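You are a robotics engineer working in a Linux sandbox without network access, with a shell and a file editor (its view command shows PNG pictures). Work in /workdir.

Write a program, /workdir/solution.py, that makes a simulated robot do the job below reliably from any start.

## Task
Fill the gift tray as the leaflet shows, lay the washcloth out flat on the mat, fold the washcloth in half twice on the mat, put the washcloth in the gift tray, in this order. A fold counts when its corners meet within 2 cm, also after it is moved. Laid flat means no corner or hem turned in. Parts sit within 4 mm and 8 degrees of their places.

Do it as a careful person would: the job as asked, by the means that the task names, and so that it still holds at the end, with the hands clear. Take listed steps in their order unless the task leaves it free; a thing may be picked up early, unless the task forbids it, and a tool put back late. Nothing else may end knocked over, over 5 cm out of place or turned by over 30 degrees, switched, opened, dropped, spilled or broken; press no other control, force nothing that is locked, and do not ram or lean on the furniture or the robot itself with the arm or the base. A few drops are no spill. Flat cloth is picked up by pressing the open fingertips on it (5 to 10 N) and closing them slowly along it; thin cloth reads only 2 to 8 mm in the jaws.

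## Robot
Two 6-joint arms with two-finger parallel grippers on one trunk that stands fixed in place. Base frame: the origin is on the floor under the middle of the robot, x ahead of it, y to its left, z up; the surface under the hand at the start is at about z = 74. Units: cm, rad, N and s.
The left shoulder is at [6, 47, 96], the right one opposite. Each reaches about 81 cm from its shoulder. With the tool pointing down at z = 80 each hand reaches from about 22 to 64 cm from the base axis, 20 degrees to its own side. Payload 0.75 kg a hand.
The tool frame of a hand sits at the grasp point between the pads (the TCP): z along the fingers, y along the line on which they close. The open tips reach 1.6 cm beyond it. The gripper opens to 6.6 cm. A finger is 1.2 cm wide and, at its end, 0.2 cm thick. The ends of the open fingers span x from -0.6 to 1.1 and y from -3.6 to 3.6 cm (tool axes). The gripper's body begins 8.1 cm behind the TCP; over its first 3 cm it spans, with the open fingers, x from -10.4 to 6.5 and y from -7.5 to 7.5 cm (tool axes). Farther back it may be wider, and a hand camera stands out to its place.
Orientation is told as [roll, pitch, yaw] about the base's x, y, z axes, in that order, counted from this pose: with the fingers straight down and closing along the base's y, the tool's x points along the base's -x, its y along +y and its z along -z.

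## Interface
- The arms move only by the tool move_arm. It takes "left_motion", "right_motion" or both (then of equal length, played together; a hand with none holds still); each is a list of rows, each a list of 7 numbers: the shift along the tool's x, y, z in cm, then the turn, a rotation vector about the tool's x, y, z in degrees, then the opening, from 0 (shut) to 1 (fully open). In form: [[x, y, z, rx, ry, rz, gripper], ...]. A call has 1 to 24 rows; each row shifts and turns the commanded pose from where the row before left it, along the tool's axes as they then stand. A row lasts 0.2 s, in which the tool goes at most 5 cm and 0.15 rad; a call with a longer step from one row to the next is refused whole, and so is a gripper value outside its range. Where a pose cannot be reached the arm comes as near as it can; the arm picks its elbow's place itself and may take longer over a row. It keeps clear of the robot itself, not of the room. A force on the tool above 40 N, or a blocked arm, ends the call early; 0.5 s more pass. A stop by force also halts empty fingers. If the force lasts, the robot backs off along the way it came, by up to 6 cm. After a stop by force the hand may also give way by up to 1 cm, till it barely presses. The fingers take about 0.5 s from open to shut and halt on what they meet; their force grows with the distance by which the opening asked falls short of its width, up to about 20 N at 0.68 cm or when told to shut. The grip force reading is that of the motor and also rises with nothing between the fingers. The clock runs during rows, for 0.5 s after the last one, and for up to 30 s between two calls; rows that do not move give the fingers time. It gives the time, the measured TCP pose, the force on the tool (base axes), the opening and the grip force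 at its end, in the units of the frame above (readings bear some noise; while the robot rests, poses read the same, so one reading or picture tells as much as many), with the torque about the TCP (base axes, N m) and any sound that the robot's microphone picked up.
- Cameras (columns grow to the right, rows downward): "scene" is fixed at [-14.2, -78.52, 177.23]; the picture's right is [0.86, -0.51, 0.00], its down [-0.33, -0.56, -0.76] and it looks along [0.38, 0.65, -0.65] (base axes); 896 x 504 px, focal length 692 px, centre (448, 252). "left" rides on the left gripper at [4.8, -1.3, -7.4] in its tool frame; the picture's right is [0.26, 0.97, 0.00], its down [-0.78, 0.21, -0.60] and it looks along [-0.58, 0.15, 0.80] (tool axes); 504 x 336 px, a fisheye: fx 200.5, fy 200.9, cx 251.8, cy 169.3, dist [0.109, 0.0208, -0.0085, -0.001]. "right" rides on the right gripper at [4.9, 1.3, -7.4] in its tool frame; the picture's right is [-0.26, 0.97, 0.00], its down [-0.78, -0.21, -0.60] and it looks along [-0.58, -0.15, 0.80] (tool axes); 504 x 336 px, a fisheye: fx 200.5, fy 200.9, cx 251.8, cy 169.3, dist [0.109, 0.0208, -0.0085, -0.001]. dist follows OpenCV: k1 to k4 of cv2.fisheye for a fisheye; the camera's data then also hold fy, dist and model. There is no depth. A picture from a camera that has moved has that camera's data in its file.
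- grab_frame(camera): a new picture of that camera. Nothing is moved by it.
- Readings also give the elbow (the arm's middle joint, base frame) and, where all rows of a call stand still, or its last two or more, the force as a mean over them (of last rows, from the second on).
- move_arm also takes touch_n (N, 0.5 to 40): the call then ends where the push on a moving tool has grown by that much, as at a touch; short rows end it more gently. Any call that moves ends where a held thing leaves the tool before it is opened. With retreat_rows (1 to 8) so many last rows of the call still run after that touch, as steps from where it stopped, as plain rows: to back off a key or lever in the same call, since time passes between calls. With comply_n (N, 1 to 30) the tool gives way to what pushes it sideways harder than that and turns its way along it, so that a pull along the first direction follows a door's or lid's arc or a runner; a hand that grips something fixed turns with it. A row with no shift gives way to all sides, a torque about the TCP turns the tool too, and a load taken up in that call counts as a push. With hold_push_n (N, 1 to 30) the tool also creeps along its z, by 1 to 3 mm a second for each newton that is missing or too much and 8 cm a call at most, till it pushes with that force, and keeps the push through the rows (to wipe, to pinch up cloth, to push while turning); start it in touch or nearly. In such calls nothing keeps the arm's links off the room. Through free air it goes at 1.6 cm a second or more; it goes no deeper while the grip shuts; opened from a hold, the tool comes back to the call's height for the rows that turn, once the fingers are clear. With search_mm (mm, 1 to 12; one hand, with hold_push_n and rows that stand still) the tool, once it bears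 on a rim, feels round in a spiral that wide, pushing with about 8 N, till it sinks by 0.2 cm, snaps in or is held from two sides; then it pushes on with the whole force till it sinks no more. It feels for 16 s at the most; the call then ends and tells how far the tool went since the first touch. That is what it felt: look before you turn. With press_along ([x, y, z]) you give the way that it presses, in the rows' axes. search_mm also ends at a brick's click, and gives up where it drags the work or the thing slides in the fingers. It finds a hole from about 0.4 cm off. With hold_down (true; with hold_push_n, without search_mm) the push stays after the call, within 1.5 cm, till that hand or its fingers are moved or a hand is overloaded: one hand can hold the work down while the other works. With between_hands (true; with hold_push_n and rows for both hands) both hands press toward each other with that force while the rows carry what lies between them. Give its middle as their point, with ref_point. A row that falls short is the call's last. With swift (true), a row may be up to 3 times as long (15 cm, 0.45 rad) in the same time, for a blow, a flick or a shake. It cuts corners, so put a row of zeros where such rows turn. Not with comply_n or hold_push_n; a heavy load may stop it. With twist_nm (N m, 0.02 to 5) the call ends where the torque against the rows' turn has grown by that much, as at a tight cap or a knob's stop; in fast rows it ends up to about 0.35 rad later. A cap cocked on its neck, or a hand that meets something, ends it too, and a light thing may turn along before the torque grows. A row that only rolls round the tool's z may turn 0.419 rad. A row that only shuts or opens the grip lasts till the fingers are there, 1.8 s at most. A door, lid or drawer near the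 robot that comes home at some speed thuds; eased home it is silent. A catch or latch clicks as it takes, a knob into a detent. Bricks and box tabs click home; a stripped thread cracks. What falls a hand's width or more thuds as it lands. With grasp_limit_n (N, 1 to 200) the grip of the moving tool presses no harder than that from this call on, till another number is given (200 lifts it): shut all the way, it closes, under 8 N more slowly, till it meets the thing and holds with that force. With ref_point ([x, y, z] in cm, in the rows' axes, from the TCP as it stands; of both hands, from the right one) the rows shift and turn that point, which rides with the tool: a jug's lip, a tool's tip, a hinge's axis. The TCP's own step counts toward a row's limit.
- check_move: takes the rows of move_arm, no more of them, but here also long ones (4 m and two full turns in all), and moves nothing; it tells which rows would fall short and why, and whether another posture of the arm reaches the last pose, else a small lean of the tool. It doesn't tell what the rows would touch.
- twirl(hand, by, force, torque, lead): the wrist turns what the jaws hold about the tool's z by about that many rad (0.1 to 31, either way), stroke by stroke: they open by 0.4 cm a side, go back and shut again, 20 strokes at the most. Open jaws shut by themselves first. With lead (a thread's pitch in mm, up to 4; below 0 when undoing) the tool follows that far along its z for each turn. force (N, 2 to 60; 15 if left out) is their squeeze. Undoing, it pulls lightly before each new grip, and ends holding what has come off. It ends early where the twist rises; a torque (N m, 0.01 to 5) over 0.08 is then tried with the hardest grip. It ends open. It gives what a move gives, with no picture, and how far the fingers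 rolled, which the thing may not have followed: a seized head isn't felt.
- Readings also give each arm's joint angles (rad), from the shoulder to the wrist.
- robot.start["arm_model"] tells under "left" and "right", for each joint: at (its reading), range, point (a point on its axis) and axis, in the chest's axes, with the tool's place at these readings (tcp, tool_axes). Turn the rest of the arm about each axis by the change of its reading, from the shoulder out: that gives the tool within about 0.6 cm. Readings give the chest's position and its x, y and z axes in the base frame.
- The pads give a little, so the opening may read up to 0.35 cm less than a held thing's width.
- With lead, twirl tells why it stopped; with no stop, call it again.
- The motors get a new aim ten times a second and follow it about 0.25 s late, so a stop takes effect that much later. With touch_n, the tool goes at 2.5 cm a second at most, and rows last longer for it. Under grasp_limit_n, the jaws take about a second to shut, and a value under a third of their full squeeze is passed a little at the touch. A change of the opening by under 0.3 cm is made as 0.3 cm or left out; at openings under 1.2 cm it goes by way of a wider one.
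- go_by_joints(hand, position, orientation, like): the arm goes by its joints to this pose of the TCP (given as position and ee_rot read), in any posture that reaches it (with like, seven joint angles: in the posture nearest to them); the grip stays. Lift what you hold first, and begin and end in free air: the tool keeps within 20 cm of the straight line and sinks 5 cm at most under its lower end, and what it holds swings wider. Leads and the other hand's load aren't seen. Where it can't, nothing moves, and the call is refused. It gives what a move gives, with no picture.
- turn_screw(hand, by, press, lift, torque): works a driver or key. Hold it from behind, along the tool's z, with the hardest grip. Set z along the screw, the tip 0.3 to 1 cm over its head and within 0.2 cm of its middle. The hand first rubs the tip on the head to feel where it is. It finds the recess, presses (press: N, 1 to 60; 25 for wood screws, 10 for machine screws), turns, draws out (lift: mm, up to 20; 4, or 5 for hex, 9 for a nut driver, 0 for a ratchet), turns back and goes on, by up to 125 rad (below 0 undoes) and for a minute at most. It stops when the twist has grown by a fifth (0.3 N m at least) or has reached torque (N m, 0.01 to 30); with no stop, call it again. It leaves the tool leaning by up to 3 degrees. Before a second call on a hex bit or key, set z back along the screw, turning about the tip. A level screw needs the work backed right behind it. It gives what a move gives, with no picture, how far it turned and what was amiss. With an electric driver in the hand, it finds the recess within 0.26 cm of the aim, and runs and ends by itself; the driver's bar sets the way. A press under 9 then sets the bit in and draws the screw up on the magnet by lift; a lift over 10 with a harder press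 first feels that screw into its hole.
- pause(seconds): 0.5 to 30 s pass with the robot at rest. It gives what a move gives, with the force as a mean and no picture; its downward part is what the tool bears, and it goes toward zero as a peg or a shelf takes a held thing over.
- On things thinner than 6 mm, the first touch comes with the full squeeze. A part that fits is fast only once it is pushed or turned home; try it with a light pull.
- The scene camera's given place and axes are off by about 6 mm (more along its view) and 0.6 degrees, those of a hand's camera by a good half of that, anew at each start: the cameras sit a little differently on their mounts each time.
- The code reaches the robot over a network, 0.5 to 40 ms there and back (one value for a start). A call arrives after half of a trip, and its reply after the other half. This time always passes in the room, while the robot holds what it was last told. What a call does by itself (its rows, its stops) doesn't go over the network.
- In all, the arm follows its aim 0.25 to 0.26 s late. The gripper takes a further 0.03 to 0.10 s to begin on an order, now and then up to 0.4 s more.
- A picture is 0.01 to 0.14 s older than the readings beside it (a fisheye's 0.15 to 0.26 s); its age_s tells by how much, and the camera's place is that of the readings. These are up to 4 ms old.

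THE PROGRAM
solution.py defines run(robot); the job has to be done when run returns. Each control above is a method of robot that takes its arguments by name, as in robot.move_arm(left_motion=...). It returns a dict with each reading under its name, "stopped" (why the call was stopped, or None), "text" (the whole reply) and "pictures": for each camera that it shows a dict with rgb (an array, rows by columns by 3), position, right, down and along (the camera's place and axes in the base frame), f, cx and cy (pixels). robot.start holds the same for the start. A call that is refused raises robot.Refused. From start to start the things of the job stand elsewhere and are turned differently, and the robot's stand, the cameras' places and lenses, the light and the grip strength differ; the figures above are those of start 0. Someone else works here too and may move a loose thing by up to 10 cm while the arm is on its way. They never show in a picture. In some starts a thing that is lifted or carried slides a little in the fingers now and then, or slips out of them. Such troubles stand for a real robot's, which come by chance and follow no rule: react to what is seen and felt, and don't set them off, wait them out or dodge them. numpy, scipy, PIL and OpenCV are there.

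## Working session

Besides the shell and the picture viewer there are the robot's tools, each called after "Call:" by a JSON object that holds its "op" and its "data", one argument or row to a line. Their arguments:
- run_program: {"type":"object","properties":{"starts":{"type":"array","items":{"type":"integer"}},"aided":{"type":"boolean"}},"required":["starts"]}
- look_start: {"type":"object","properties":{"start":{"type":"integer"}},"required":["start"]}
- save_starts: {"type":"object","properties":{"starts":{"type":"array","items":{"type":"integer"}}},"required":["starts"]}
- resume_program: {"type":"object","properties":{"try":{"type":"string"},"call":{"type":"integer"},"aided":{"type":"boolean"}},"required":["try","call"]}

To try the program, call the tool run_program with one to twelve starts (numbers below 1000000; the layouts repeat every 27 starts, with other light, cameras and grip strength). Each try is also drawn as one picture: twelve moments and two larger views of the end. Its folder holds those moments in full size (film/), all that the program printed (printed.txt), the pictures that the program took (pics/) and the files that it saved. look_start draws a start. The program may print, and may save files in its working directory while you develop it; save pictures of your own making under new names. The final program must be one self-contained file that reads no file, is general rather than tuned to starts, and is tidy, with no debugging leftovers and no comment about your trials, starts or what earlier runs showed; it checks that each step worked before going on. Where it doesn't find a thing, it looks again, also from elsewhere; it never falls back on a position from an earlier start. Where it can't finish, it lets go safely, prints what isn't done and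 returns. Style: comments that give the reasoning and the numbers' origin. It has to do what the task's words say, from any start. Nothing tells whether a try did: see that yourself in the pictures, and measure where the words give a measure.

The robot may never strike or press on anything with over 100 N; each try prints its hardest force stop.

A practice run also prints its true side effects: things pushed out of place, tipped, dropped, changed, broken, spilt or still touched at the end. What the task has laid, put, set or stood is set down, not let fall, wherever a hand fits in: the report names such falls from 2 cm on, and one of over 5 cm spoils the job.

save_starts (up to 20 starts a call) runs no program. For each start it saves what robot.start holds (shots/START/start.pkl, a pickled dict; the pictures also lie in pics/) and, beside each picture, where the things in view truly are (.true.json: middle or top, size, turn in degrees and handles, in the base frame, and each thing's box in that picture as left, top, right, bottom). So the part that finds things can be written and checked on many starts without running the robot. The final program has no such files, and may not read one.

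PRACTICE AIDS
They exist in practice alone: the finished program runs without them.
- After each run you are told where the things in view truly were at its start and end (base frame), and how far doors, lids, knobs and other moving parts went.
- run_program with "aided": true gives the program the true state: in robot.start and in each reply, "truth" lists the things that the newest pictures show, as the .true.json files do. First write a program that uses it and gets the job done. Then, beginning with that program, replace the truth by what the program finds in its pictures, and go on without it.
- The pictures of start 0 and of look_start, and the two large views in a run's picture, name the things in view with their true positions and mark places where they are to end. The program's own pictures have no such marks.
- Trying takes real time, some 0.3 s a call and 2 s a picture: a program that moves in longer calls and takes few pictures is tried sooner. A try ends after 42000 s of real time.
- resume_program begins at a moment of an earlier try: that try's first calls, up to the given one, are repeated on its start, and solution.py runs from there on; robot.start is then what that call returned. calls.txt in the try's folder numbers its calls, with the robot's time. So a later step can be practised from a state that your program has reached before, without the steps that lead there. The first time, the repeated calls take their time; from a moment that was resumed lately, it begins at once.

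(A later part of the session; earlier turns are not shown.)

```bash
cd /workdir; ls; wc -l src/*.py dev/*.py
```

```text
dev
pics
runs
shots
solution.py
src
start0
   428 src/a_core.py
   322 src/b_view.py
    96 src/c_shapes.py
   150 src/d_things.py
   331 src/e_bench.py
   207 src/f_tray.py
    11 src/g_cloth.py
    50 dev/cal1.py
    17 dev/cal2.py
    23 dev/cal3.py
    33 dev/col.py
    41 dev/e2.py
    32 dev/e3.py
   100 dev/e4.py
   115 dev/e5.py
    32 dev/e6.py
    48 dev/explib.py
    33 dev/fing.py
    69 dev/geo.py
    30 dev/lay.py
    16 dev/lay2.py
    41 dev/log.py
    33 dev/meas.py
    30 dev/mock.py
    10 dev/mont.py
    57 dev/rd.py
    13 dev/sheet.py
    10 dev/t_cal.py
    11 dev/t_find.py
    16 dev/t_mat.py
    17 dev/t_mock5.py
     8 dev/truth.py
    26 dev/xc.py
  2456 total
```

```bash
cd /workdir; cat src/a_core.py
```

```text
import itertools
import time

import cv2
import numpy as np
from scipy.optimize import least_squares

TABLE = 74.0      # height of the table top; all heights are calibrated to it
TIP = 1.6         # the fingertips reach this far beyond the TCP
TIPS = np.array([0.4, 0.0, TIP])   # the middle between their ends, in the tool frame
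FULL_OPEN = 6.6   # widest opening of the jaws
UP = np.array([0.0, 0.0, 1.0])
DOWN_AXES = np.diag([-1.0, 1.0, -1.0])   # tool axes at roll = pitch = yaw = 0


class Trouble(Exception):
    """A step did not work; the text says which."""


# ---------------------------------------------------------------------------
# Poses (4 x 4 matrices, cm; angles named yaw or tilt are in degrees)
# ---------------------------------------------------------------------------

def rot(vector):
    return cv2.Rodrigues(np.array(vector, float))[0]


def rotvec(R):
    axis = np.array([R[2, 1] - R[1, 2], R[0, 2] - R[2, 0], R[1, 0] - R[0, 1]]) / 2
    sin, cos = np.linalg.norm(axis), (np.trace(R) - 1) / 2
    if cos < -0.9:
        return cv2.Rodrigues(np.ascontiguousarray(R))[0].ravel()
    return axis * (np.arctan2(sin, cos) / sin if sin > 1e-12 else 1.0)


def pose(position=(0, 0, 0), R=None):
    M = np.eye(4)
    M[:3, 3] = position
    if R is not None:
        M[:3, :3] = R
    return M


def spin(yaw):
    return rot(UP * np.radians(yaw))


def upright(x, y, z, yaw):
    return pose((x, y, z), spin(yaw))


def yaw_of(M):
    return bearing(M[:2, 0])


def bearing(v):
    return np.degrees(np.arctan2(v[1], v[0]))


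def heading(yaw):
    return spin(yaw)[:, 0]


def wrap(angle, period=360.0):
    return (angle + period / 2) % period - period / 2


def unit(v):
    return v / np.maximum(np.linalg.norm(v, axis=-1, keepdims=True), 1e-9)


def norm(v):
    return np.linalg.norm(v, axis=-1)


def inv(M):
    return pose(-M[:3, :3].T @ M[:3, 3], M[:3, :3].T)


def apply(M, points):
    return np.asarray(points, float) @ M[:3, :3].T + M[:3, 3]


def from_six(v):
    return pose(v[:3], rot(v[3:]))


def to_six(M):
    return np.r_[M[:3, 3], rotvec(M[:3, :3])]


def shifted(M, by):
    return pose(M[:3, 3] + by, M[:3, :3])


def raised(M, height):
    return shifted(M, UP * height)


def orthonormal(R):
    u, _, vt = np.linalg.svd(R)
    return u @ vt


def camera_pose(picture):
    axes = np.c_[picture["right"], picture["down"], picture["along"]]
    return pose(picture["position"], orthonormal(axes))


# ---------------------------------------------------------------------------
# Arms
# ---------------------------------------------------------------------------

JOINTS = [0, 1, 3, 4, 5, 6]   # the third of the seven readings is a dummy
HAND_LENGTH = 20.0            # wrist centre to TCP, from the arm model
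WRIST_REACH = 59.3            # upper arm 30.6 + forearm 30, less a bend of the elbow
# Friction and gravity leave each joint this far from its aim (rad) after a move
# up (1) or down (-1) its range. They are first values; each arm refines them.
JOINT_LAG = {1: (-0.006, 0.002, 0.0, -0.005, -0.004, -0.008), -1: (0.006, 0.022, 0.02, 0.005, 0.006, 0.008)}
# The robot keeps these corners of the hand (fingers, rail, camera, back; tool
# axes) off its base plate. They and the limits come from check_move's answers.
HAND_CORNERS = np.array([[x, side * y, z] for side in (1, -1) for x, y, z in (
    (1.5, 3.6, 1.6), (2.2, 4.9, -1.0), (-1.6, 4.9, -1.0), (3.3, 7.4, -4.2), (-3.4, 7.4, -4.2), (6.6, 1.5, -6.4),
    (-9.8, 2.0, -9.5))])
PLATE_FRONT, PLATE_TOP = 18.7, 84.5


class Arm:
    """Kinematics and state of one arm.

    The readings come from the motors and are off by constant joint offsets.
    `nominal` maps joints to the pose that the robot reports and is commanded
    in; `true` maps them to where the hand really is, once calibrated.
    """

    def __init__(self, name, start):
        model = start["arm_model"][name]
        chest = np.array(start["chest position"])
        self.name = name
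        self.side = 1 if name == "left" else -1
        self.rest = np.array(model["at"])[JOINTS]
        self.range = np.array(model["range"])[JOINTS]
        self.points = np.array(model["point"])[JOINTS] + chest
        self.axes = unit(np.array(model["axis"])[JOINTS])
        self.home = pose(model["tcp"] + chest, orthonormal(np.array(model["tool_axes"]).T))
        self.shoulder = self.points[1]
        self.errors = np.zeros(18)   # joint offsets, camera mount, arm base
        self.lag = {way: np.array(lag) for way, lag in JOINT_LAG.items()}
        self.opening = 1.0
        self.read(start)
        self.lose_aim()
        self.mounts = [to_six(inv(self.nominal(self.q)) @ camera_pose(start["pictures"][name]))]

    def read(self, reply):
        roll, pitch, yaw = reply[self.name + "_ee_rot"]
        R = rot([0, 0, yaw]) @ rot([0, pitch, 0]) @ rot([roll, 0, 0]) @ DOWN_AXES
        # The pose is told to 0.1 mm, the joints only to 1 mrad: refine them.
        joints = np.array(reply[self.name + "_joint angles"])[JOINTS]
        self.q = self.invert(pose(reply[self.name + "_position"], R), joints)
        self.force = np.array(reply[self.name + "_contact_force"])
        self.width = reply[self.name + "_gripper_width"]
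        self.squeeze = reply[self.name + "_gripper_force"]

    def chain(self, q):
        """Tool pose and its Jacobian by the product of the joints' turns."""
        M, axes, points = np.eye(4), [], []
        for axis, point, angle in zip(self.axes, self.points, q - self.rest):
            axes.append(M[:3, :3] @ axis)
            points.append(apply(M, point))
            R = rot(axis * angle)
            M = M @ pose(point - R @ point, R)
        M = M @ self.home
        return M, np.vstack([np.cross(axes, M[:3, 3] - np.array(points)).T, np.array(axes).T])

    def nominal(self, q):
        return self.chain(q)[0]

    def invert(self, target, q):
        """Damped Newton steps from q to the joints of a nominal pose."""
        scale = np.r_[1, 1, 1, [HAND_LENGTH] * 3]
        for _ in range(40):
            M, J = self.chain(q)
            miss = scale * np.r_[target[:3, 3] - M[:3, 3], rotvec(target[:3, :3] @ M[:3, :3].T)]
            if np.abs(miss).max() < 1e-3:
                break
            J = J * scale[:, None]
            step = np.linalg.solve(J.T @ J + 0.05 * np.eye(6), J.T @ miss)
            q = q + step / max(1.0, np.abs(step).max() / 0.4)
        return q

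    def base(self, errors):
        return pose(self.shoulder) @ from_six(errors[12:]) @ pose(-self.shoulder)

    def true(self, q, errors=None):
        errors = self.errors if errors is None else errors
        return self.base(errors) @ self.nominal(q + errors[:6])

    def mount(self, errors=None):
        """True pose of the camera in the tool frame."""
        errors = self.errors if errors is None else errors
        return from_six(errors[6:12]) @ self.told_mount()

    def told_mount(self):
        return from_six(np.mean(self.mounts, axis=0))

    @property
    def tool(self):
        return self.true(self.q)

    pose = tool

    def solve(self, target, reach=WRIST_REACH):
        """Joints (elbow up, wrist unflipped) for a true pose, or None."""
        target = inv(self.base(self.errors)) @ target
        wrist = target[:3, 3] - HAND_LENGTH * target[:3, 2] - self.shoulder
        if norm(wrist) > reach:
            return None
        azimuth = np.radians(bearing(wrist))
        q = np.array([azimuth * self.axes[0, 2], 0.3, 1.4, 0.0, 1.2, 0.0])
        sideways = self.nominal(q)[:3, :2].T @ target[:3, 0]
        q[5] = np.arctan2(sideways[1], sideways[0]) * np.sign(self.axes[5] @ self.home[:3, 2])
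        q = self.invert(target, q)
        if norm(to_six(inv(self.nominal(q)) @ target)) > 0.02:
            return None
        q = q - self.errors[:6]
        q[5] = wrap(q[5], 2 * np.pi)
        inside = (q > self.range[:, 0] + 0.05) & (q < self.range[:, 1] - 0.05)
        # A nearly straight wrist would make the forearm spin: keep it bent.
        return q if inside.all() and q[4] > 0.15 and abs(q[3]) < 1.4 else None

    def meets_plate(self, M):
        x, y, z = apply(M, HAND_CORNERS).T
        # The arms' own feet stand on the plate and are taller.
        wall = np.where(np.abs(np.abs(y) - abs(self.shoulder[1])) < 12, PLATE_TOP + 6, PLATE_TOP)
        return ((x < PLATE_FRONT) & (z < wall)).any()

    def can(self, *poses):
        return not any(self.meets_plate(M) or self.solve(M, WRIST_REACH - 0.5) is None for M in poses)

    def azimuth(self, point):
        return bearing(np.asarray(point)[:2] - self.shoulder[:2])

    def hand(self, point, yaw, tilt=0.0, lean=None, held=(0, 0, 0)):
        """Tool pose with its point `held` at a place: fingers down and the camera
        looking along yaw, then tilted so that the fingers point toward the
        direction lean (away from the shoulder, if none is given)."""
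        lean = self.azimuth(point) if lean is None else lean
        R = rot(np.radians(tilt) * heading(lean - 90)) @ spin(yaw) @ DOWN_AXES
        return pose(np.array(point) - R @ held, R)

    def leaning(self, M, held=(0, 0, 0)):
        """A pose, tilted about a point of the tool as far as the arm needs to reach it."""
        point = apply(M, held)
        for tilt in np.radians(np.arange(0, 70, 2)):
            R = rot(tilt * heading(self.azimuth(point) - 90)) @ M[:3, :3]
            if norm(point - R @ held - HAND_LENGTH * R[:, 2] - self.shoulder) < WRIST_REACH - 1.5:
                break
        return pose(point - R @ held, R)

    def reaching(self, point, yaw, tilt=0.0, held=(0, 0, 0)):
        return self.leaning(self.hand(point, yaw, tilt, None, held), held)

    def viewing(self, point, distance, yaw, tilt=0.0, ahead=8.0):
        """A pose from which the camera sees a point so many degrees ahead of the
        fingers' direction. The fingers leave -8 to 18 degrees free."""
        for more in range(int(tilt), 75, 3):
            M = self.hand(point, yaw, more)
            sight = rot([0, -np.radians(ahead), 0])[:, 2]
            M[:3, 3] = point - M[:3, :3] @ (distance * sight + self.mount()[:3, 3])
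            if self.can(M):
                return M
        return None

    def lose_aim(self):
        """Rows count from the robot's aim, which is unknown at first and after a
        stop or a push. The next long free move shows it again."""
        self.aim, self.lost_aim = self.q - (self.lag[1] + self.lag[-1]) / 2, True

    def aim_for(self, q, q_from):
        """The aim that friction turns into the joints q, coming from q_from."""
        ways = [q - q_from > 0.002, q - q_from < -0.002]
        return q - np.select(ways, [self.lag[1], self.lag[-1]], self.q - self.aim)

    def learn(self, turned):
        """After a free move, joints that slid show their lag, or else the aim."""
        slid = np.abs(turned) > 0.03
        surplus = (self.q - self.aim - np.where(turned > 0, self.lag[1], self.lag[-1])) * slid
        if self.lost_aim or np.abs(surplus).max() > 0.04:
            self.aim, self.lost_aim = self.aim + surplus, slid.sum() < 5
        else:
            for way in self.lag:
                self.lag[way] += 0.25 * surplus * (np.sign(turned) == way)


def eased(count):
    """Shares of a path after each of so many rows, slower at both ends."""
    middle = np.arange(count) + 0.5
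    steps = np.minimum(1.0, np.minimum(middle, count - middle) / 1.5)
    return np.cumsum(steps) / steps.sum()


class Body:
    """Both arms: motion, grip and pictures."""

    def __init__(self, robot):
        self.robot = robot
        self.left, self.right = self.arms = [Arm(name, robot.start) for name in ("left", "right")]
        self.moved = False
        self.table_colour = {}

    def call(self, control, **arguments):
        try:
            reply = getattr(self.robot, control)(**arguments)
        except self.robot.Refused as refusal:
            raise Trouble(f"{control} was refused: {refusal}") from None
        for arm in self.arms:
            arm.read(reply)
        self.moved = control != "pause"
        return reply

    def pause(self, seconds=0.5):
        self.call("pause", seconds=seconds)

    @staticmethod
    def line(arm, start, end, count):
        """Rows for a straight way of the TCP. The orientation follows the
        joints, so that the wrist turns the way that its range allows."""
        first, last = arm.nominal(start), arm.nominal(end)
        rows, before = [], first
        for share in eased(count):
            M = arm.nominal(start + share * (end - start))
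            M[:3, 3] = first[:3, 3] + share * (last[:3, 3] - first[:3, 3])
            rows.append(to_six(inv(before) @ M))
            before = M
        return np.array(rows)

    def play(self, aims, speed=20.0, openings=None, **options):
        """Runs the arms together through their lists of aims; False if stopped."""
        rows = {arm: [] for arm in aims}
        for leg in range(len(next(iter(aims.values())))):
            for count in itertools.count(1):
                lines = [self.line(arm, ([arm.aim] + way)[leg], way[leg], count) for arm, way in aims.items()]
                steps = np.vstack(lines)
                # A row lasts 0.2 s and may turn by 0.15 rad.
                if norm(steps[:, :3]).max() <= speed * 0.2 and norm(steps[:, 3:]).max() <= 0.145:
                    break
            for arm, steps in zip(aims, lines):
                rows[arm].extend(steps)
        for arm, way in aims.items():
            if openings and arm in openings:
                arm.opening = float(np.clip(openings[arm] / FULL_OPEN, 0, 1))
            rows[arm] = [[*map(float, row[:3]), *map(float, np.degrees(row[3:])), arm.opening]
                         for row in rows[arm]]
            arm.aim = way[-1]
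        for first in range(0, len(rows[arm]), 24):
            motions = {arm.name + "_motion": rows[arm][first:first + 24] for arm in aims}
            reply = self.call("move_arm", **motions, **options)
            if reply["stopped"] or "out of reach" in reply["text"]:
                for arm in aims:
                    arm.lose_aim()
                return False
        return True

    def move_both(self, paths, speed=20.0, openings=None, free=True, **options):
        """Moves hands through lists of true poses; False if stopped on the way.
        `free` says that nothing but a light load acts on the hands at the end."""
        aims, last_start = {}, {}
        for arm, path in paths.items():
            joints = [arm.solve(M, WRIST_REACH + 0.7) for M in path]
            if any(q is None for q in joints):
                raise Trouble(f"the {arm.name} hand cannot reach {path[-1][:3, 3].round()}")
            aims[arm] = [arm.aim_for(q, before) for q, before in zip(joints, [arm.q] + joints)]
            last_start[arm] = ([arm.q] + joints)[-2]
        arrived = self.play(aims, speed, openings, **options)
        if arrived and free:
            for arm in paths:
                arm.learn(arm.q - last_start[arm])
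        return arrived

    def move(self, arm, *path, speed=20.0, opening=None, **options):
        return self.move_both({arm: path}, speed, None if opening is None else {arm: opening}, **options)

    def creep(self, arm, target, point=(0, 0, 0), within=0.12, tries=3):
        """Corrects a pose in free air till a point of the tool is where the target
        has it. Every move scatters by about 1 mm, so less is a matter of luck."""
        def miss():
            return norm((apply(arm.tool, point) - apply(target, point)) * (1, 1, 0.5))

        for _ in range(tries):
            if miss() < within:
                break
            self.move(arm, target, speed=5.0)
        return miss()

    def push(self, arm, force, rows, opening=None, **options):
        """Presses straight down with a force for so many rows; then, if an
        opening is given, the jaws go to it while the push lasts."""
        motion = [[0.0] * 6 + [arm.opening]] * rows
        if opening is not None:
            arm.opening = opening / FULL_OPEN
            motion += [[0.0] * 6 + [arm.opening]] * 2
        reply = self.call("move_arm", **{arm.name + "_motion": motion}, hold_push_n=force,
                          press_along=(-arm.tool[2, :3]).tolist(), **options)
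        arm.lose_aim()
        return reply

    def grip(self, arms, opening, limit=200):
        """Sets the jaws of one or two hands; the second row lets them settle."""
        arms = arms if isinstance(arms, (list, tuple)) else [arms]
        for arm in arms:
            arm.opening = float(np.clip(opening / FULL_OPEN, 0, 1))
        motions = {arm.name + "_motion": [[0.0] * 6 + [arm.opening]] * 2 for arm in arms}
        self.call("move_arm", **motions, grasp_limit_n=limit)

    def look(self, arm):
        """A picture from a hand, with the calibrated pose of its camera."""
        if self.moved:
            self.pause()   # pictures are 0.26 s old, and the arm trails by as much
        picture = self.robot.grab_frame(camera=arm.name)["pictures"][arm.name]
        told = camera_pose(picture)
        if len(arm.mounts) < 6:
            arm.mounts.append(to_six(inv(arm.nominal(arm.q)) @ told))
        arm.q = arm.invert(told @ inv(arm.told_mount()), arm.q)
        view = View(picture, arm.tool @ arm.mount(), arm)
        if arm.name not in self.table_colour:
            self.table_colour[arm.name] = view.find_table_colour()
        view.balance(self.table_colour[arm.name])
        return view
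```

```bash
cd /workdir; cat src/b_view.py src/c_shapes.py
```

```text
# ---------------------------------------------------------------------------
# Pictures
# ---------------------------------------------------------------------------

def finger_solids(width, margin=0.0):
    """Convex hulls of both fingers in the tool frame, as half spaces
    (normal, offset): a taper and the knuckle, fitted to their outlines."""
    solids = []
    for side in (1, -1):
        gap = width / 2
        taper = [[0, -side, 0, -gap], [0, 0, 1, TIP], [1, 0, 0.11, 1.4], [-1, 0, 0.13, 0.65],
                 [0, side, 0.38, gap + 0.86], [0, 0, -1, 7]]
        knuckle = [[0, -side, 0, -gap - 0.5], [0, side, 0, gap + 3.9], [0, 0, 1, -3.0],
                   [1, 0, -0.28, 2.97], [-1, 0, 0, 2.2], [0, 0, -1, 9]]
        solids += [np.array(solid, float) + [0, 0, 0, margin] for solid in (taper, knuckle)]
    return solids


def entry(origin, directions, solid):
    """How far rays go till they enter a convex solid (inf where they miss it)."""
    rate = directions @ solid[:, :3].T
    t = (solid[:, 3] - solid[:, :3] @ origin) / np.where(np.abs(rate) < 1e-9, 1e-9, rate)
    near, far = np.where(rate < 0, t, 0).max(-1), np.where(rate >= 0, t, np.inf).min(-1)
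    return np.where(near < far, near, np.inf)


def sample(image, pixels):
    """Bilinear values at an array of (column, row); zero outside the image."""
    flat = np.float32(pixels).reshape(-1, 2)
    padded = np.pad(flat, ((0, -len(flat) % 1024 + 1024), (0, 0))).reshape(-1, 1024, 2)
    values = cv2.remap(np.float32(image), padded, None, cv2.INTER_LINEAR)
    return values.reshape(-1, *image.shape[2:])[:len(flat)].reshape(pixels.shape[:-1] + image.shape[2:])


def disc(radius):
    return cv2.getStructuringElement(cv2.MORPH_ELLIPSE, (2 * radius + 1,) * 2)


class View:
    """One picture of a hand's fisheye camera and where it was taken from."""

    def __init__(self, picture, camera, arm):
        self.rgb = np.float32(picture["rgb"])
        self.focal = np.array([picture["f"], picture["fy"]])
        self.centre = np.array([picture["cx"], picture["cy"]])
        self.bend = np.r_[picture["dist"][::-1], 1.0]
        self.camera, self.arm, self.q, self.tool = camera, arm, arm.q.copy(), arm.tool
        rows, columns = self.rgb.shape[:2]
        self.pixels = np.stack(np.meshgrid(np.arange(columns), np.arange(rows)), -1)
        # Usable pixels: inside the lens circle, above the gripper's rail (which
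        # crosses the lowest 45 rows) and clear of the fingers.
        coarse = self.pixels[::2, ::2]
        mount = arm.mount()
        directions = self.own_rays(coarse) @ mount[:3, :3].T
        fingers = np.any([np.isfinite(entry(mount[:3, 3], directions, solid))
                          for solid in finger_solids(arm.width, 0.08)], axis=0)
        self.fingers = cv2.resize(np.uint8(fingers), (columns, rows), interpolation=cv2.INTER_NEAREST) > 0
        self.lens = (norm(self.pixels - self.centre) < 245) & (self.pixels[..., 1] < rows - 45)
        self.clear = self.lens & ~self.fingers

    @property
    def eye(self):
        return self.camera[:3, 3]

    def own_rays(self, pixels):
        flat = (np.asarray(pixels, float) - self.centre) / self.focal
        bent = angle = np.maximum(norm(flat), 1e-9)
        for _ in range(10):
            angle = bent / np.polyval(self.bend, np.minimum(angle, 1.4) ** 2)
        return np.concatenate([flat * (np.sin(angle) / bent)[..., None], np.cos(angle)[..., None]], -1)

    def rays(self, pixels):
        return self.own_rays(pixels) @ self.camera[:3, :3].T

    def project(self, points):
        local = apply(inv(self.camera), points)
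        off_axis = np.maximum(norm(local[..., :2]), 1e-9)
        angle = np.arctan2(off_axis, local[..., 2])
        bent = angle * np.polyval(self.bend, np.minimum(angle, 1.4) ** 2)
        return self.centre + self.focal * local[..., :2] * (bent / off_axis)[..., None]

    def on_level(self, pixels, z):
        """Where the pixels' rays meet the height z (far off if they never do)."""
        rays = self.rays(pixels)
        return self.eye + rays * ((z - self.eye[2]) / np.minimum(rays[..., 2], -1e-3))[..., None]

    def at(self, image, points):
        return sample(image, self.project(points))

    def find_table_colour(self):
        """The table is the commonest bright hue within the arms' reach."""
        floor = self.on_level(self.pixels, TABLE)
        near = self.clear & (np.abs(floor[..., 0] - 42) < 22) & (np.abs(floor[..., 1]) < 60)
        colours = cv2.blur(self.rgb, (5, 5))[near] + 1
        colours = colours[colours[:, 1] > 1.04 * colours[:, 0]]
        greenness = colours[:, 1] ** 2 / (colours[:, 0] * colours[:, 2])
        return np.median(colours[greenness > np.percentile(greenness, 90) ** 0.7], axis=0)

    def balance(self, table_colour):
        """Takes out the camera's cast by the table's colour. In logs of red/green and
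        blue/green, grey then lies at (0.18, 0.12) and each colour on a ray from it."""
        self.smooth = cv2.GaussianBlur(self.rgb, (0, 0), 0.8)
        logs = np.log((self.smooth + 2) / (table_colour + 2))
        red, blue = logs[..., 0] - logs[..., 1] - 0.18, logs[..., 2] - logs[..., 1] - 0.12
        self.hue, self.chroma, self.light = np.degrees(np.arctan2(blue, red)), np.hypot(red, blue), logs[..., 1]

    def mask(self, colour):
        hue, spread, weakest, strongest, darkest, lightest = COLOURS[colour]
        return ((np.abs(wrap(self.hue - hue)) <= spread) & (self.chroma >= weakest) & (self.chroma < strongest)
                & (self.light > darkest) & (self.light < lightest) & self.clear)


# Hue and its spread, then the ranges of chroma and of light (log, against the
# table), measured on the things in bright and dim light.
COLOURS = {
    "table": (-146, 30, 0.11, 0.4, -0.75, 9),
    "mat": (140, 35, 0.05, 0.4, -9, -0.2),
    "cloth": (-18, 14, 0.24, 9, -1.5, 9),
    "walnut": (-43, 10, 0.26, 9, -1.9, 0),
    "wood": (-67, 15, 0.1, 0.5, -1.0, 9),
    "yellow": (-86, 16, 0.36, 9, -0.8, 9),
    "purple": (58, 16, 0.18, 9, -1.2, 9),
    "pink": (15, 18, 0.13, 9, -0.8, 9),
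    "blue": (160, 16, 0.25, 9, -0.9, 9),
    "white": (0, 180, 0, 0.1, -0.35, 9),
}


# ---------------------------------------------------------------------------
# Fitting shapes to the edges in pictures
# ---------------------------------------------------------------------------

def polyline(corners, spacing=0.25, closed=True):
    """Points along a polygon, each with its tangent, clear of the corners."""
    corners = np.array(corners, float)
    ends = np.roll(corners, -1, axis=0) if closed else corners[1:]
    parts = []
    for a, b in zip(corners, ends):
        count = max(2, int(norm(b - a) / spacing))
        shares = (np.arange(count) + 0.75) / (count + 0.5)
        parts.append(np.c_[a + shares[:, None] * (b - a), np.tile(unit(b - a), (count, 1))])
    return np.vstack(parts)


def rectangle(x, y, length, width, z):
    """Corners, anticlockwise from above."""
    return np.array([[x + i * length / 2, y + j * width / 2, z] for i, j in ((-1, -1), (1, -1), (1, 1), (-1, 1))])


def find_edges(view, M, edges, image, reach, kind="step", least=3.0):
    """Looks across model edges for the image's own. Returns the model points
    that found one, with its pixel and normal.

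    kind: "step" is any change of colour, "drop" a fall from an edge's left to
    its right, "ridge" a thin bright line.
    """
    pixels = view.project(apply(M, edges[:, :3]))
    along = unit(view.project(apply(M, edges[:, :3] + 0.02 * edges[:, 3:6])) - pixels)
    across = np.c_[-along[:, 1], along[:, 0]]
    offsets = np.arange(-np.ceil(reach) - 2, np.ceil(reach) + 2.1, 0.5)
    grid = pixels[:, None] + across[:, None] * offsets[:, None]
    profile = sum(sample(image, grid + k * along[:, None]) for k in (-1, 0, 1)) / 3
    clear = sample(view.clear, grid) > 0.99
    clear = clear[:, :-8] & clear[:, 4:-4] & clear[:, 8:]
    if kind == "ridge":
        score = profile[:, 4:-4] - np.maximum(profile[:, :-8], profile[:, 8:])
    else:
        score = profile[:, 2:-6] - profile[:, 6:-2]
        score = norm(score) if kind == "step" else score
    offsets = offsets[4:-4]
    peaks = (score[:, 1:-1] >= score[:, :-2]) & (score[:, 1:-1] > score[:, 2:]) & clear[:, 1:-1]
    # A near edge counts for more than a far one of the same strength.
    ranking = np.where(peaks, score[:, 1:-1] * np.exp(-(offsets[1:-1] / reach) ** 2), 0)
    best, rows = ranking.argmax(1) + 1, np.arange(len(edges))
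    a, b, c = (score[rows, best + k] for k in (-1, 0, 1))
    found = (ranking.max(1, initial=0) > 0) & (b > least)
    offset = offsets[best] + 0.25 * (a - c) / np.minimum(a - 2 * b + c, -1e-6)
    return edges[found, :3], (pixels + across * offset[:, None])[found], across[found]


def fit_edges(sightings, M, prior, spread, scale):
    """Robust Gauss-Newton fit of the pose M to (view, offset, points, pixels,
    normals) sightings, held to a prior pose by the spreads of its six
    coordinates. Returns the pose, the misses in pixels and the information."""
    def misses(pose_):
        return np.concatenate([((view.project(apply(offset @ pose_, points)) - pixels) * normals).sum(1)
                               for view, offset, points, pixels, normals in sightings])

    stiffness = np.diag(1 / np.square(spread))
    for _ in range(4):
        miss = misses(M)
        J = np.array([(misses(M @ from_six(step)) - miss) / 1e-4 for step in np.eye(6) * 1e-4]).T
        # Neighbouring points share their errors, so each counts as good to 1 px at best.
        weights = 1 / (1 + (miss / scale) ** 2) ** 2 / max(1.0, scale) ** 2
        information = (J.T * weights) @ J + stiffness
        M = M @ from_six(-np.linalg.solve(information, (J.T * weights) @ miss + stiffness @ to_six(inv(prior) @ M)))
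    return M, misses(M), information


# ---------------------------------------------------------------------------
# The mat as a calibration target
# ---------------------------------------------------------------------------

MAT_HALF, MAT_TOP, MAT_PITCH = 19.0, TABLE + 0.2, 3.8   # 38 cm square, ruled in 9 x 9 cells
MAT_OUTLINE = polyline(rectangle(0, 0, 2 * MAT_HALF, 2 * MAT_HALF, 0), 0.5)
MAT_GRID = np.vstack([polyline(np.array([[k, -4.5, 0], [k, 4.5, 0]])[:, order] * MAT_PITCH, 0.5, False)
                      for k in np.arange(-4.5, 5) for order in ([0, 1, 2], [1, 0, 2])])


def mat_guesses(view):
    """Poses of the mat from its colour, best first. An uncalibrated camera may be
    turned by 6 degrees about any axis, so such turns are tried as well."""
    votes = np.float32(view.mask("mat")) - view.mask("table")
    xs, ys = np.arange(-10.0, 100.0), np.arange(-70.0, 60.0)
    plane = np.stack([*np.meshgrid(xs, ys, indexing="ij"), np.full((len(xs), len(ys)), MAT_TOP)], -1)
    guesses = []
    for angles in itertools.product(np.radians([-5, 0, 5]), repeat=3):
        turn = pose(view.eye) @ pose(R=rot(angles)) @ pose(-view.eye)
        seen = view.at(votes, apply(turn, plane))
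        inner, outer = (cv2.boxFilter(seen, -1, (n, n), normalize=False) for n in (38, 46))
        score = 2 * inner - outer
        i, j = np.unravel_index(score.argmax(), score.shape)
        guesses.append((score[i, j], turn @ pose((xs[i] - 0.5, ys[j] - 0.5, MAT_TOP))))
    return [M for _, M in sorted(guesses, key=lambda guess: -guess[0])]


def fit_mat(view, guess):
    """Pose of the mat by its outline and then its ruled lines; None if they don't fit."""
    mat, table = (cv2.GaussianBlur(np.float32(view.mask(kind)), (0, 0), 2) for kind in ("mat", "table"))
    border = (mat - table) * (cv2.dilate(mat, disc(4)) > 0.5) * (cv2.dilate(table, disc(4)) > 0.5)
    grey, spread, M = view.smooth.mean(2), np.r_[[3.0] * 3, [0.1] * 3], guess
    for reach in (16, 10, 6, 3):
        found = find_edges(view, M, MAT_OUTLINE, np.clip(border, -0.7, 0.7), reach, "drop", 0.45)
        M = fit_edges([(view, np.eye(4), *found)], M, guess, spread, reach / 3)[0]
    for reach in (6, 4, 3, 2, 1.5):
        grid = MAT_GRID[view.at(cv2.dilate(mat, disc(2)), apply(M, MAT_GRID[:, :3])) > 0.5]
        if len(grid) < 200:
            return None
        found = find_edges(view, M, grid, grey, reach, "ridge", 1.5)
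        M, miss, information = fit_edges([(view, np.eye(4), *found)], M, guess, spread, reach / 4)
    # Lines that don't fit agree by chance at a seventh of their points. They repeat,
    # so a fit that is one cell off shows only at the outline, half a cell each way.
    inside, outside = (apply(M, MAT_OUTLINE[:, :3] * share) for share in (0.88, 1.12))
    spills = (view.at(table, inside) > 0.7).sum() + (view.at(mat, outside) > 0.7).sum()
    if (np.abs(miss) < 0.4).sum() < max(150, 0.3 * len(grid)) or spills > 25:
        return None
    return M, information


# How far an arm's errors may be from zero (rad and cm): the joint offsets, the
# camera's mount and the arm's base, after the figures given for the robot.
ERROR_SPREAD = np.r_[0.03, 0.02, 0.03, 0.08, 0.04, 0.04, [0.25] * 3, [0.005] * 3, [0.25] * 3, [0.006] * 3]


def adjust(arms, sightings, mat):
    """Fits both arms' errors and the mat's place to all sightings of the mat.
    Returns the place, and each sighting's miss in standard deviations."""
    def unpack(x):
        return upright(x[0], x[1], MAT_TOP, x[2]), dict(zip(arms, x[3:].reshape(2, -1) * ERROR_SPREAD))

    def misses(x):
        place, errors = unpack(x)
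        parts = [weight @ to_six(inv(arm.true(q, errors[arm]) @ arm.mount(errors[arm]) @ seen) @ place)
                 for arm, q, seen, weight in sightings]
        return np.concatenate(parts + [x[3:], [x[2] / 5]])

    start = np.concatenate([mat[:2, 3], [yaw_of(mat)]] + [arm.errors / ERROR_SPREAD for arm in arms])
    fit = least_squares(misses, start, method="lm", xtol=1e-4, ftol=1e-4)
    mat, errors = unpack(fit.x)
    for arm in arms:
        arm.errors = errors[arm]
    return mat, norm(fit.fun[:6 * len(sightings)].reshape(-1, 6))


def sight_mat(view, mat):
    """A sighting of the mat for `adjust`, or None."""
    for guess in itertools.chain([] if mat is None else [mat], mat_guesses(view)[:6]):
        fit = fit_mat(view, guess)
        if fit is not None:
            # Half a millimetre and a twentieth of a degree are left unexplained by the model.
            noise = np.linalg.inv(fit[1]) + np.diag(np.r_[[0.04] * 3, [0.001] * 3] ** 2)
            return view.arm, view.q, inv(view.camera) @ fit[0], np.linalg.cholesky(np.linalg.inv(noise)).T
    return None


def calibrate(body):
    """Looks at the mat from varied postures; returns its pose and the pictures."""
    # (x, distance to the side, z, yaw toward the middle, tilt, lean sideways):
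    # between them they move every joint. The hands stay 30 cm apart. The last
    # three serve only where glare or things on the mat spoilt earlier pictures.
    postures = [(30, 22, 106, 15, 15, 0), (27, 16, 92, 40, 5, 20), (42, 16, 91, 110, 30, -15),
                (44, 30, 100, 130, 0, 0), (34, 32, 102, 70, 10, -15), (30, 26, 104, 20, 20, 10),
                (38, 17, 98, 60, 20, 0), (28, 18, 98, -10, 10, -10), (44, 18, 100, 150, 15, 10)]
    sightings, views, mat = [], [], None
    for x, aside, z, yaw, tilt, lean in postures:
        middle = 0.0 if mat is None else np.clip(mat[1, 3], -12, 12)
        paths = {}
        for arm in body.arms:
            M = arm.reaching((x, middle + arm.side * aside, z), -arm.side * yaw, tilt)
            roll = rot(np.radians(arm.side * lean) * heading(arm.azimuth(M[:3, 3])))
            paths[arm] = [pose(M[:3, 3], roll @ M[:3, :3])]
        body.move_both(paths)
        for arm in body.arms:
            views.append(body.look(arm))
            sighting = sight_mat(views[-1], mat)
            if sighting is not None:
                sightings.append(sighting)
                mat, misses = adjust(body.arms, sightings, views[-1].camera @ sighting[2] if mat is None else mat)
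                if misses.max() > 8:
                    del sightings[misses.argmax()]
                    mat, _ = adjust(body.arms, sightings, mat)
        fewest = min(sum(sighting[0] is arm for sighting in sightings) for arm in body.arms)
        if fewest >= 6:
            break
    if fewest < 3:
        raise Trouble("the mat was not seen well enough to calibrate the arms")
    for view in views:
        view.tool = view.arm.true(view.q)
        view.camera = view.tool @ view.arm.mount()
    return mat, views


# ---------------------------------------------------------------------------
# The things' shapes, measured in close pictures. Each has its origin in the
# middle of its foot, x along its length.
# ---------------------------------------------------------------------------

def ring(x, y, radius, z, count=32):
    """Points of a circle, each with its tangent."""
    angles = np.arange(count) * 2 * np.pi / count
    cos, sin, zero = np.cos(angles), np.sin(angles), np.zeros(count)
    return np.c_[x + radius * cos, y + radius * sin, zero + z, -sin, cos, zero]


def lattice(low, high, spacing=0.6):
    axes = [np.linspace(a, b, int((b - a) / spacing) + 2) for a, b in zip(low, high)]
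    return np.stack(np.meshgrid(*axes), -1).reshape(-1, 3)


def box_solid(low, high):
    return np.r_[np.c_[np.eye(3), high], np.c_[-np.eye(3), -np.array(low)]]


class Block:
    """A box-shaped part: its solid, points that fill it, its corners and edges."""

    def __init__(self, colour, length, width, height, x=0.0, y=0.0):
        foot, top = (rectangle(x, y, length, width, z) for z in (0.0, height))
        self.colour, self.corners = colour, np.r_[foot, top]
        self.solid, self.points = box_solid(foot[0], top[2]), lattice(foot[0], top[2])
        self.lines = np.vstack([polyline(foot), polyline(top)] + [polyline(pair, closed=False) for pair in zip(foot, top)])

    def edges(self, eye):
        return self.lines


class Drum:
    """A round part; the edges of its sides depend on where it is seen from."""

    def __init__(self, colour, diameter, low, high):
        self.colour, self.radius, self.ends = colour, diameter / 2, (low, high)
        self.rims = np.vstack([ring(0, 0, self.radius, z) for z in self.ends])
        self.corners = self.rims[:, :3]
        sides = np.c_[ring(0, 0, 1, 0, 16)[:, :3], np.full(16, 0.98 * self.radius)]
        self.solid = np.r_[sides, [[0, 0, 1, high], [0, 0, -1, -low]]]
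        self.points = np.vstack([ring(0, 0, radius, z, 16)[:, :3] for z in np.linspace(low, high, 8)
                                 for radius in (self.radius, self.radius / 2)])

    def edges(self, eye):
        half = np.degrees(np.arccos(min(1.0, self.radius / (norm(eye[:2]) + 1e-9))))
        feet = [self.radius * heading(bearing(eye) + turn) for turn in (half, -half)]
        return np.vstack([self.rims] + [polyline([foot + UP * z for z in self.ends], 0.2, False) for foot in feet])


class Shape:
    """`parts` are convex; `lines` are edges beyond (or, with own_edges off, in place
    of) theirs. `period` is the turn after which it looks the same, 0 if round."""

    def __init__(self, name, parts, period, lines=(), own_edges=True, topples=False):
        self.name, self.parts, self.period = name, parts, period
        self.lines, self.own_edges = list(lines), own_edges
        self.points = np.vstack([part.points for part in parts])
        self.low, self.high = self.points.min(0), self.points.max(0)
        self.size, self.middle = self.high - self.low, (self.low + self.high) / 2
        # The ways in which it can rest, each with its middle over the origin.
        turns = [(0, 0, 0)] + [(90, 0, 0), (180, 0, 0)] * topples + [(0, 90, 0)] * (topples and period > 0)
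        self.stances = []
        for turn in turns:
            R = rot(np.radians(turn))
            self.stances.append(pose(UP * (np.abs(R) @ self.size)[2] / 2 - R @ self.middle, R))

    def edges(self, eye):
        return np.vstack([part.edges(eye) for part in self.parts if self.own_edges] + self.lines)


TRAY_FLOOR, TRAY_RIM, INSERT_TOP, POCKET_DEPTH = 0.5, 2.4, 3.0, 1.6
TRAY = Shape("tray", [Block("wood", 21.2, 27.6, TRAY_FLOOR)]
             + [Block("wood", 0.6, 27.6, TRAY_RIM, x=x) for x in (-10.3, 10.3)]
             + [Block("wood", 21.2, 0.6, TRAY_RIM, y=y) for y in (-13.5, 13.5)]
             + [Block("wood", 0.6, 0.6, TRAY_RIM, x, 6.9) for x in (-9.7, 9.7)], 180, own_edges=False,
             lines=[polyline(rectangle(0, 0, *size), 0.4)
                    for size in ((21.2, 27.6, 0), (21.2, 27.6, TRAY_RIM), (20.0, 26.4, TRAY_RIM))])
CANDLE = Shape("candle", [Drum("purple", 4.2, 0, 5.0)], 0, topples=True)
BOTTLE = Shape("bottle", [Drum("pink", 3.2, 0, 5.5), Drum(None, 2.4, 6.0, 7.2)], 0, topples=True)
BALM = Shape("lip balm", [Drum("blue", 1.6, 0, 4.6), Drum("white", 1.7, 4.6, 6.4)], 0, topples=True)
SOAP = Shape("soap", [Block("yellow", 6.0, 2.2, 4.8)], 180, topples=True)
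CARD = Shape("card", [Block("white", 6.0, 0.2, 7.0)], 180)
REST = Shape("card rest", [Block("wood", 7.4, 3.2, 2.6)], 180)
# Where the leaflet puts the parts: the insert behind the tray's two stops with
# its slot toward the end wall, and the gifts in the pockets of the insert.
BAY = pose((0, 10.2, TRAY_FLOOR))
POCKETS = {CARD: (-1.07, 1.65), SOAP: (-1.07, -1.0), CANDLE: (-7.16, 0.0), BOTTLE: (4.58, 0.0), BALM: (8.25, 0.0)}
INSERT = Shape("insert", [Block("walnut", 19.8, 5.8, INSERT_TOP)], 360, lines=[
    polyline(rectangle(*POCKETS[CARD], 6.15, 0.35, INSERT_TOP)),
    polyline(rectangle(*POCKETS[SOAP], 6.15, 2.35, INSERT_TOP)),
    *(ring(*POCKETS[shape], radius, INSERT_TOP) for shape, radius in ((CANDLE, 2.175), (BOTTLE, 1.68), (BALM, 0.93)))])
```

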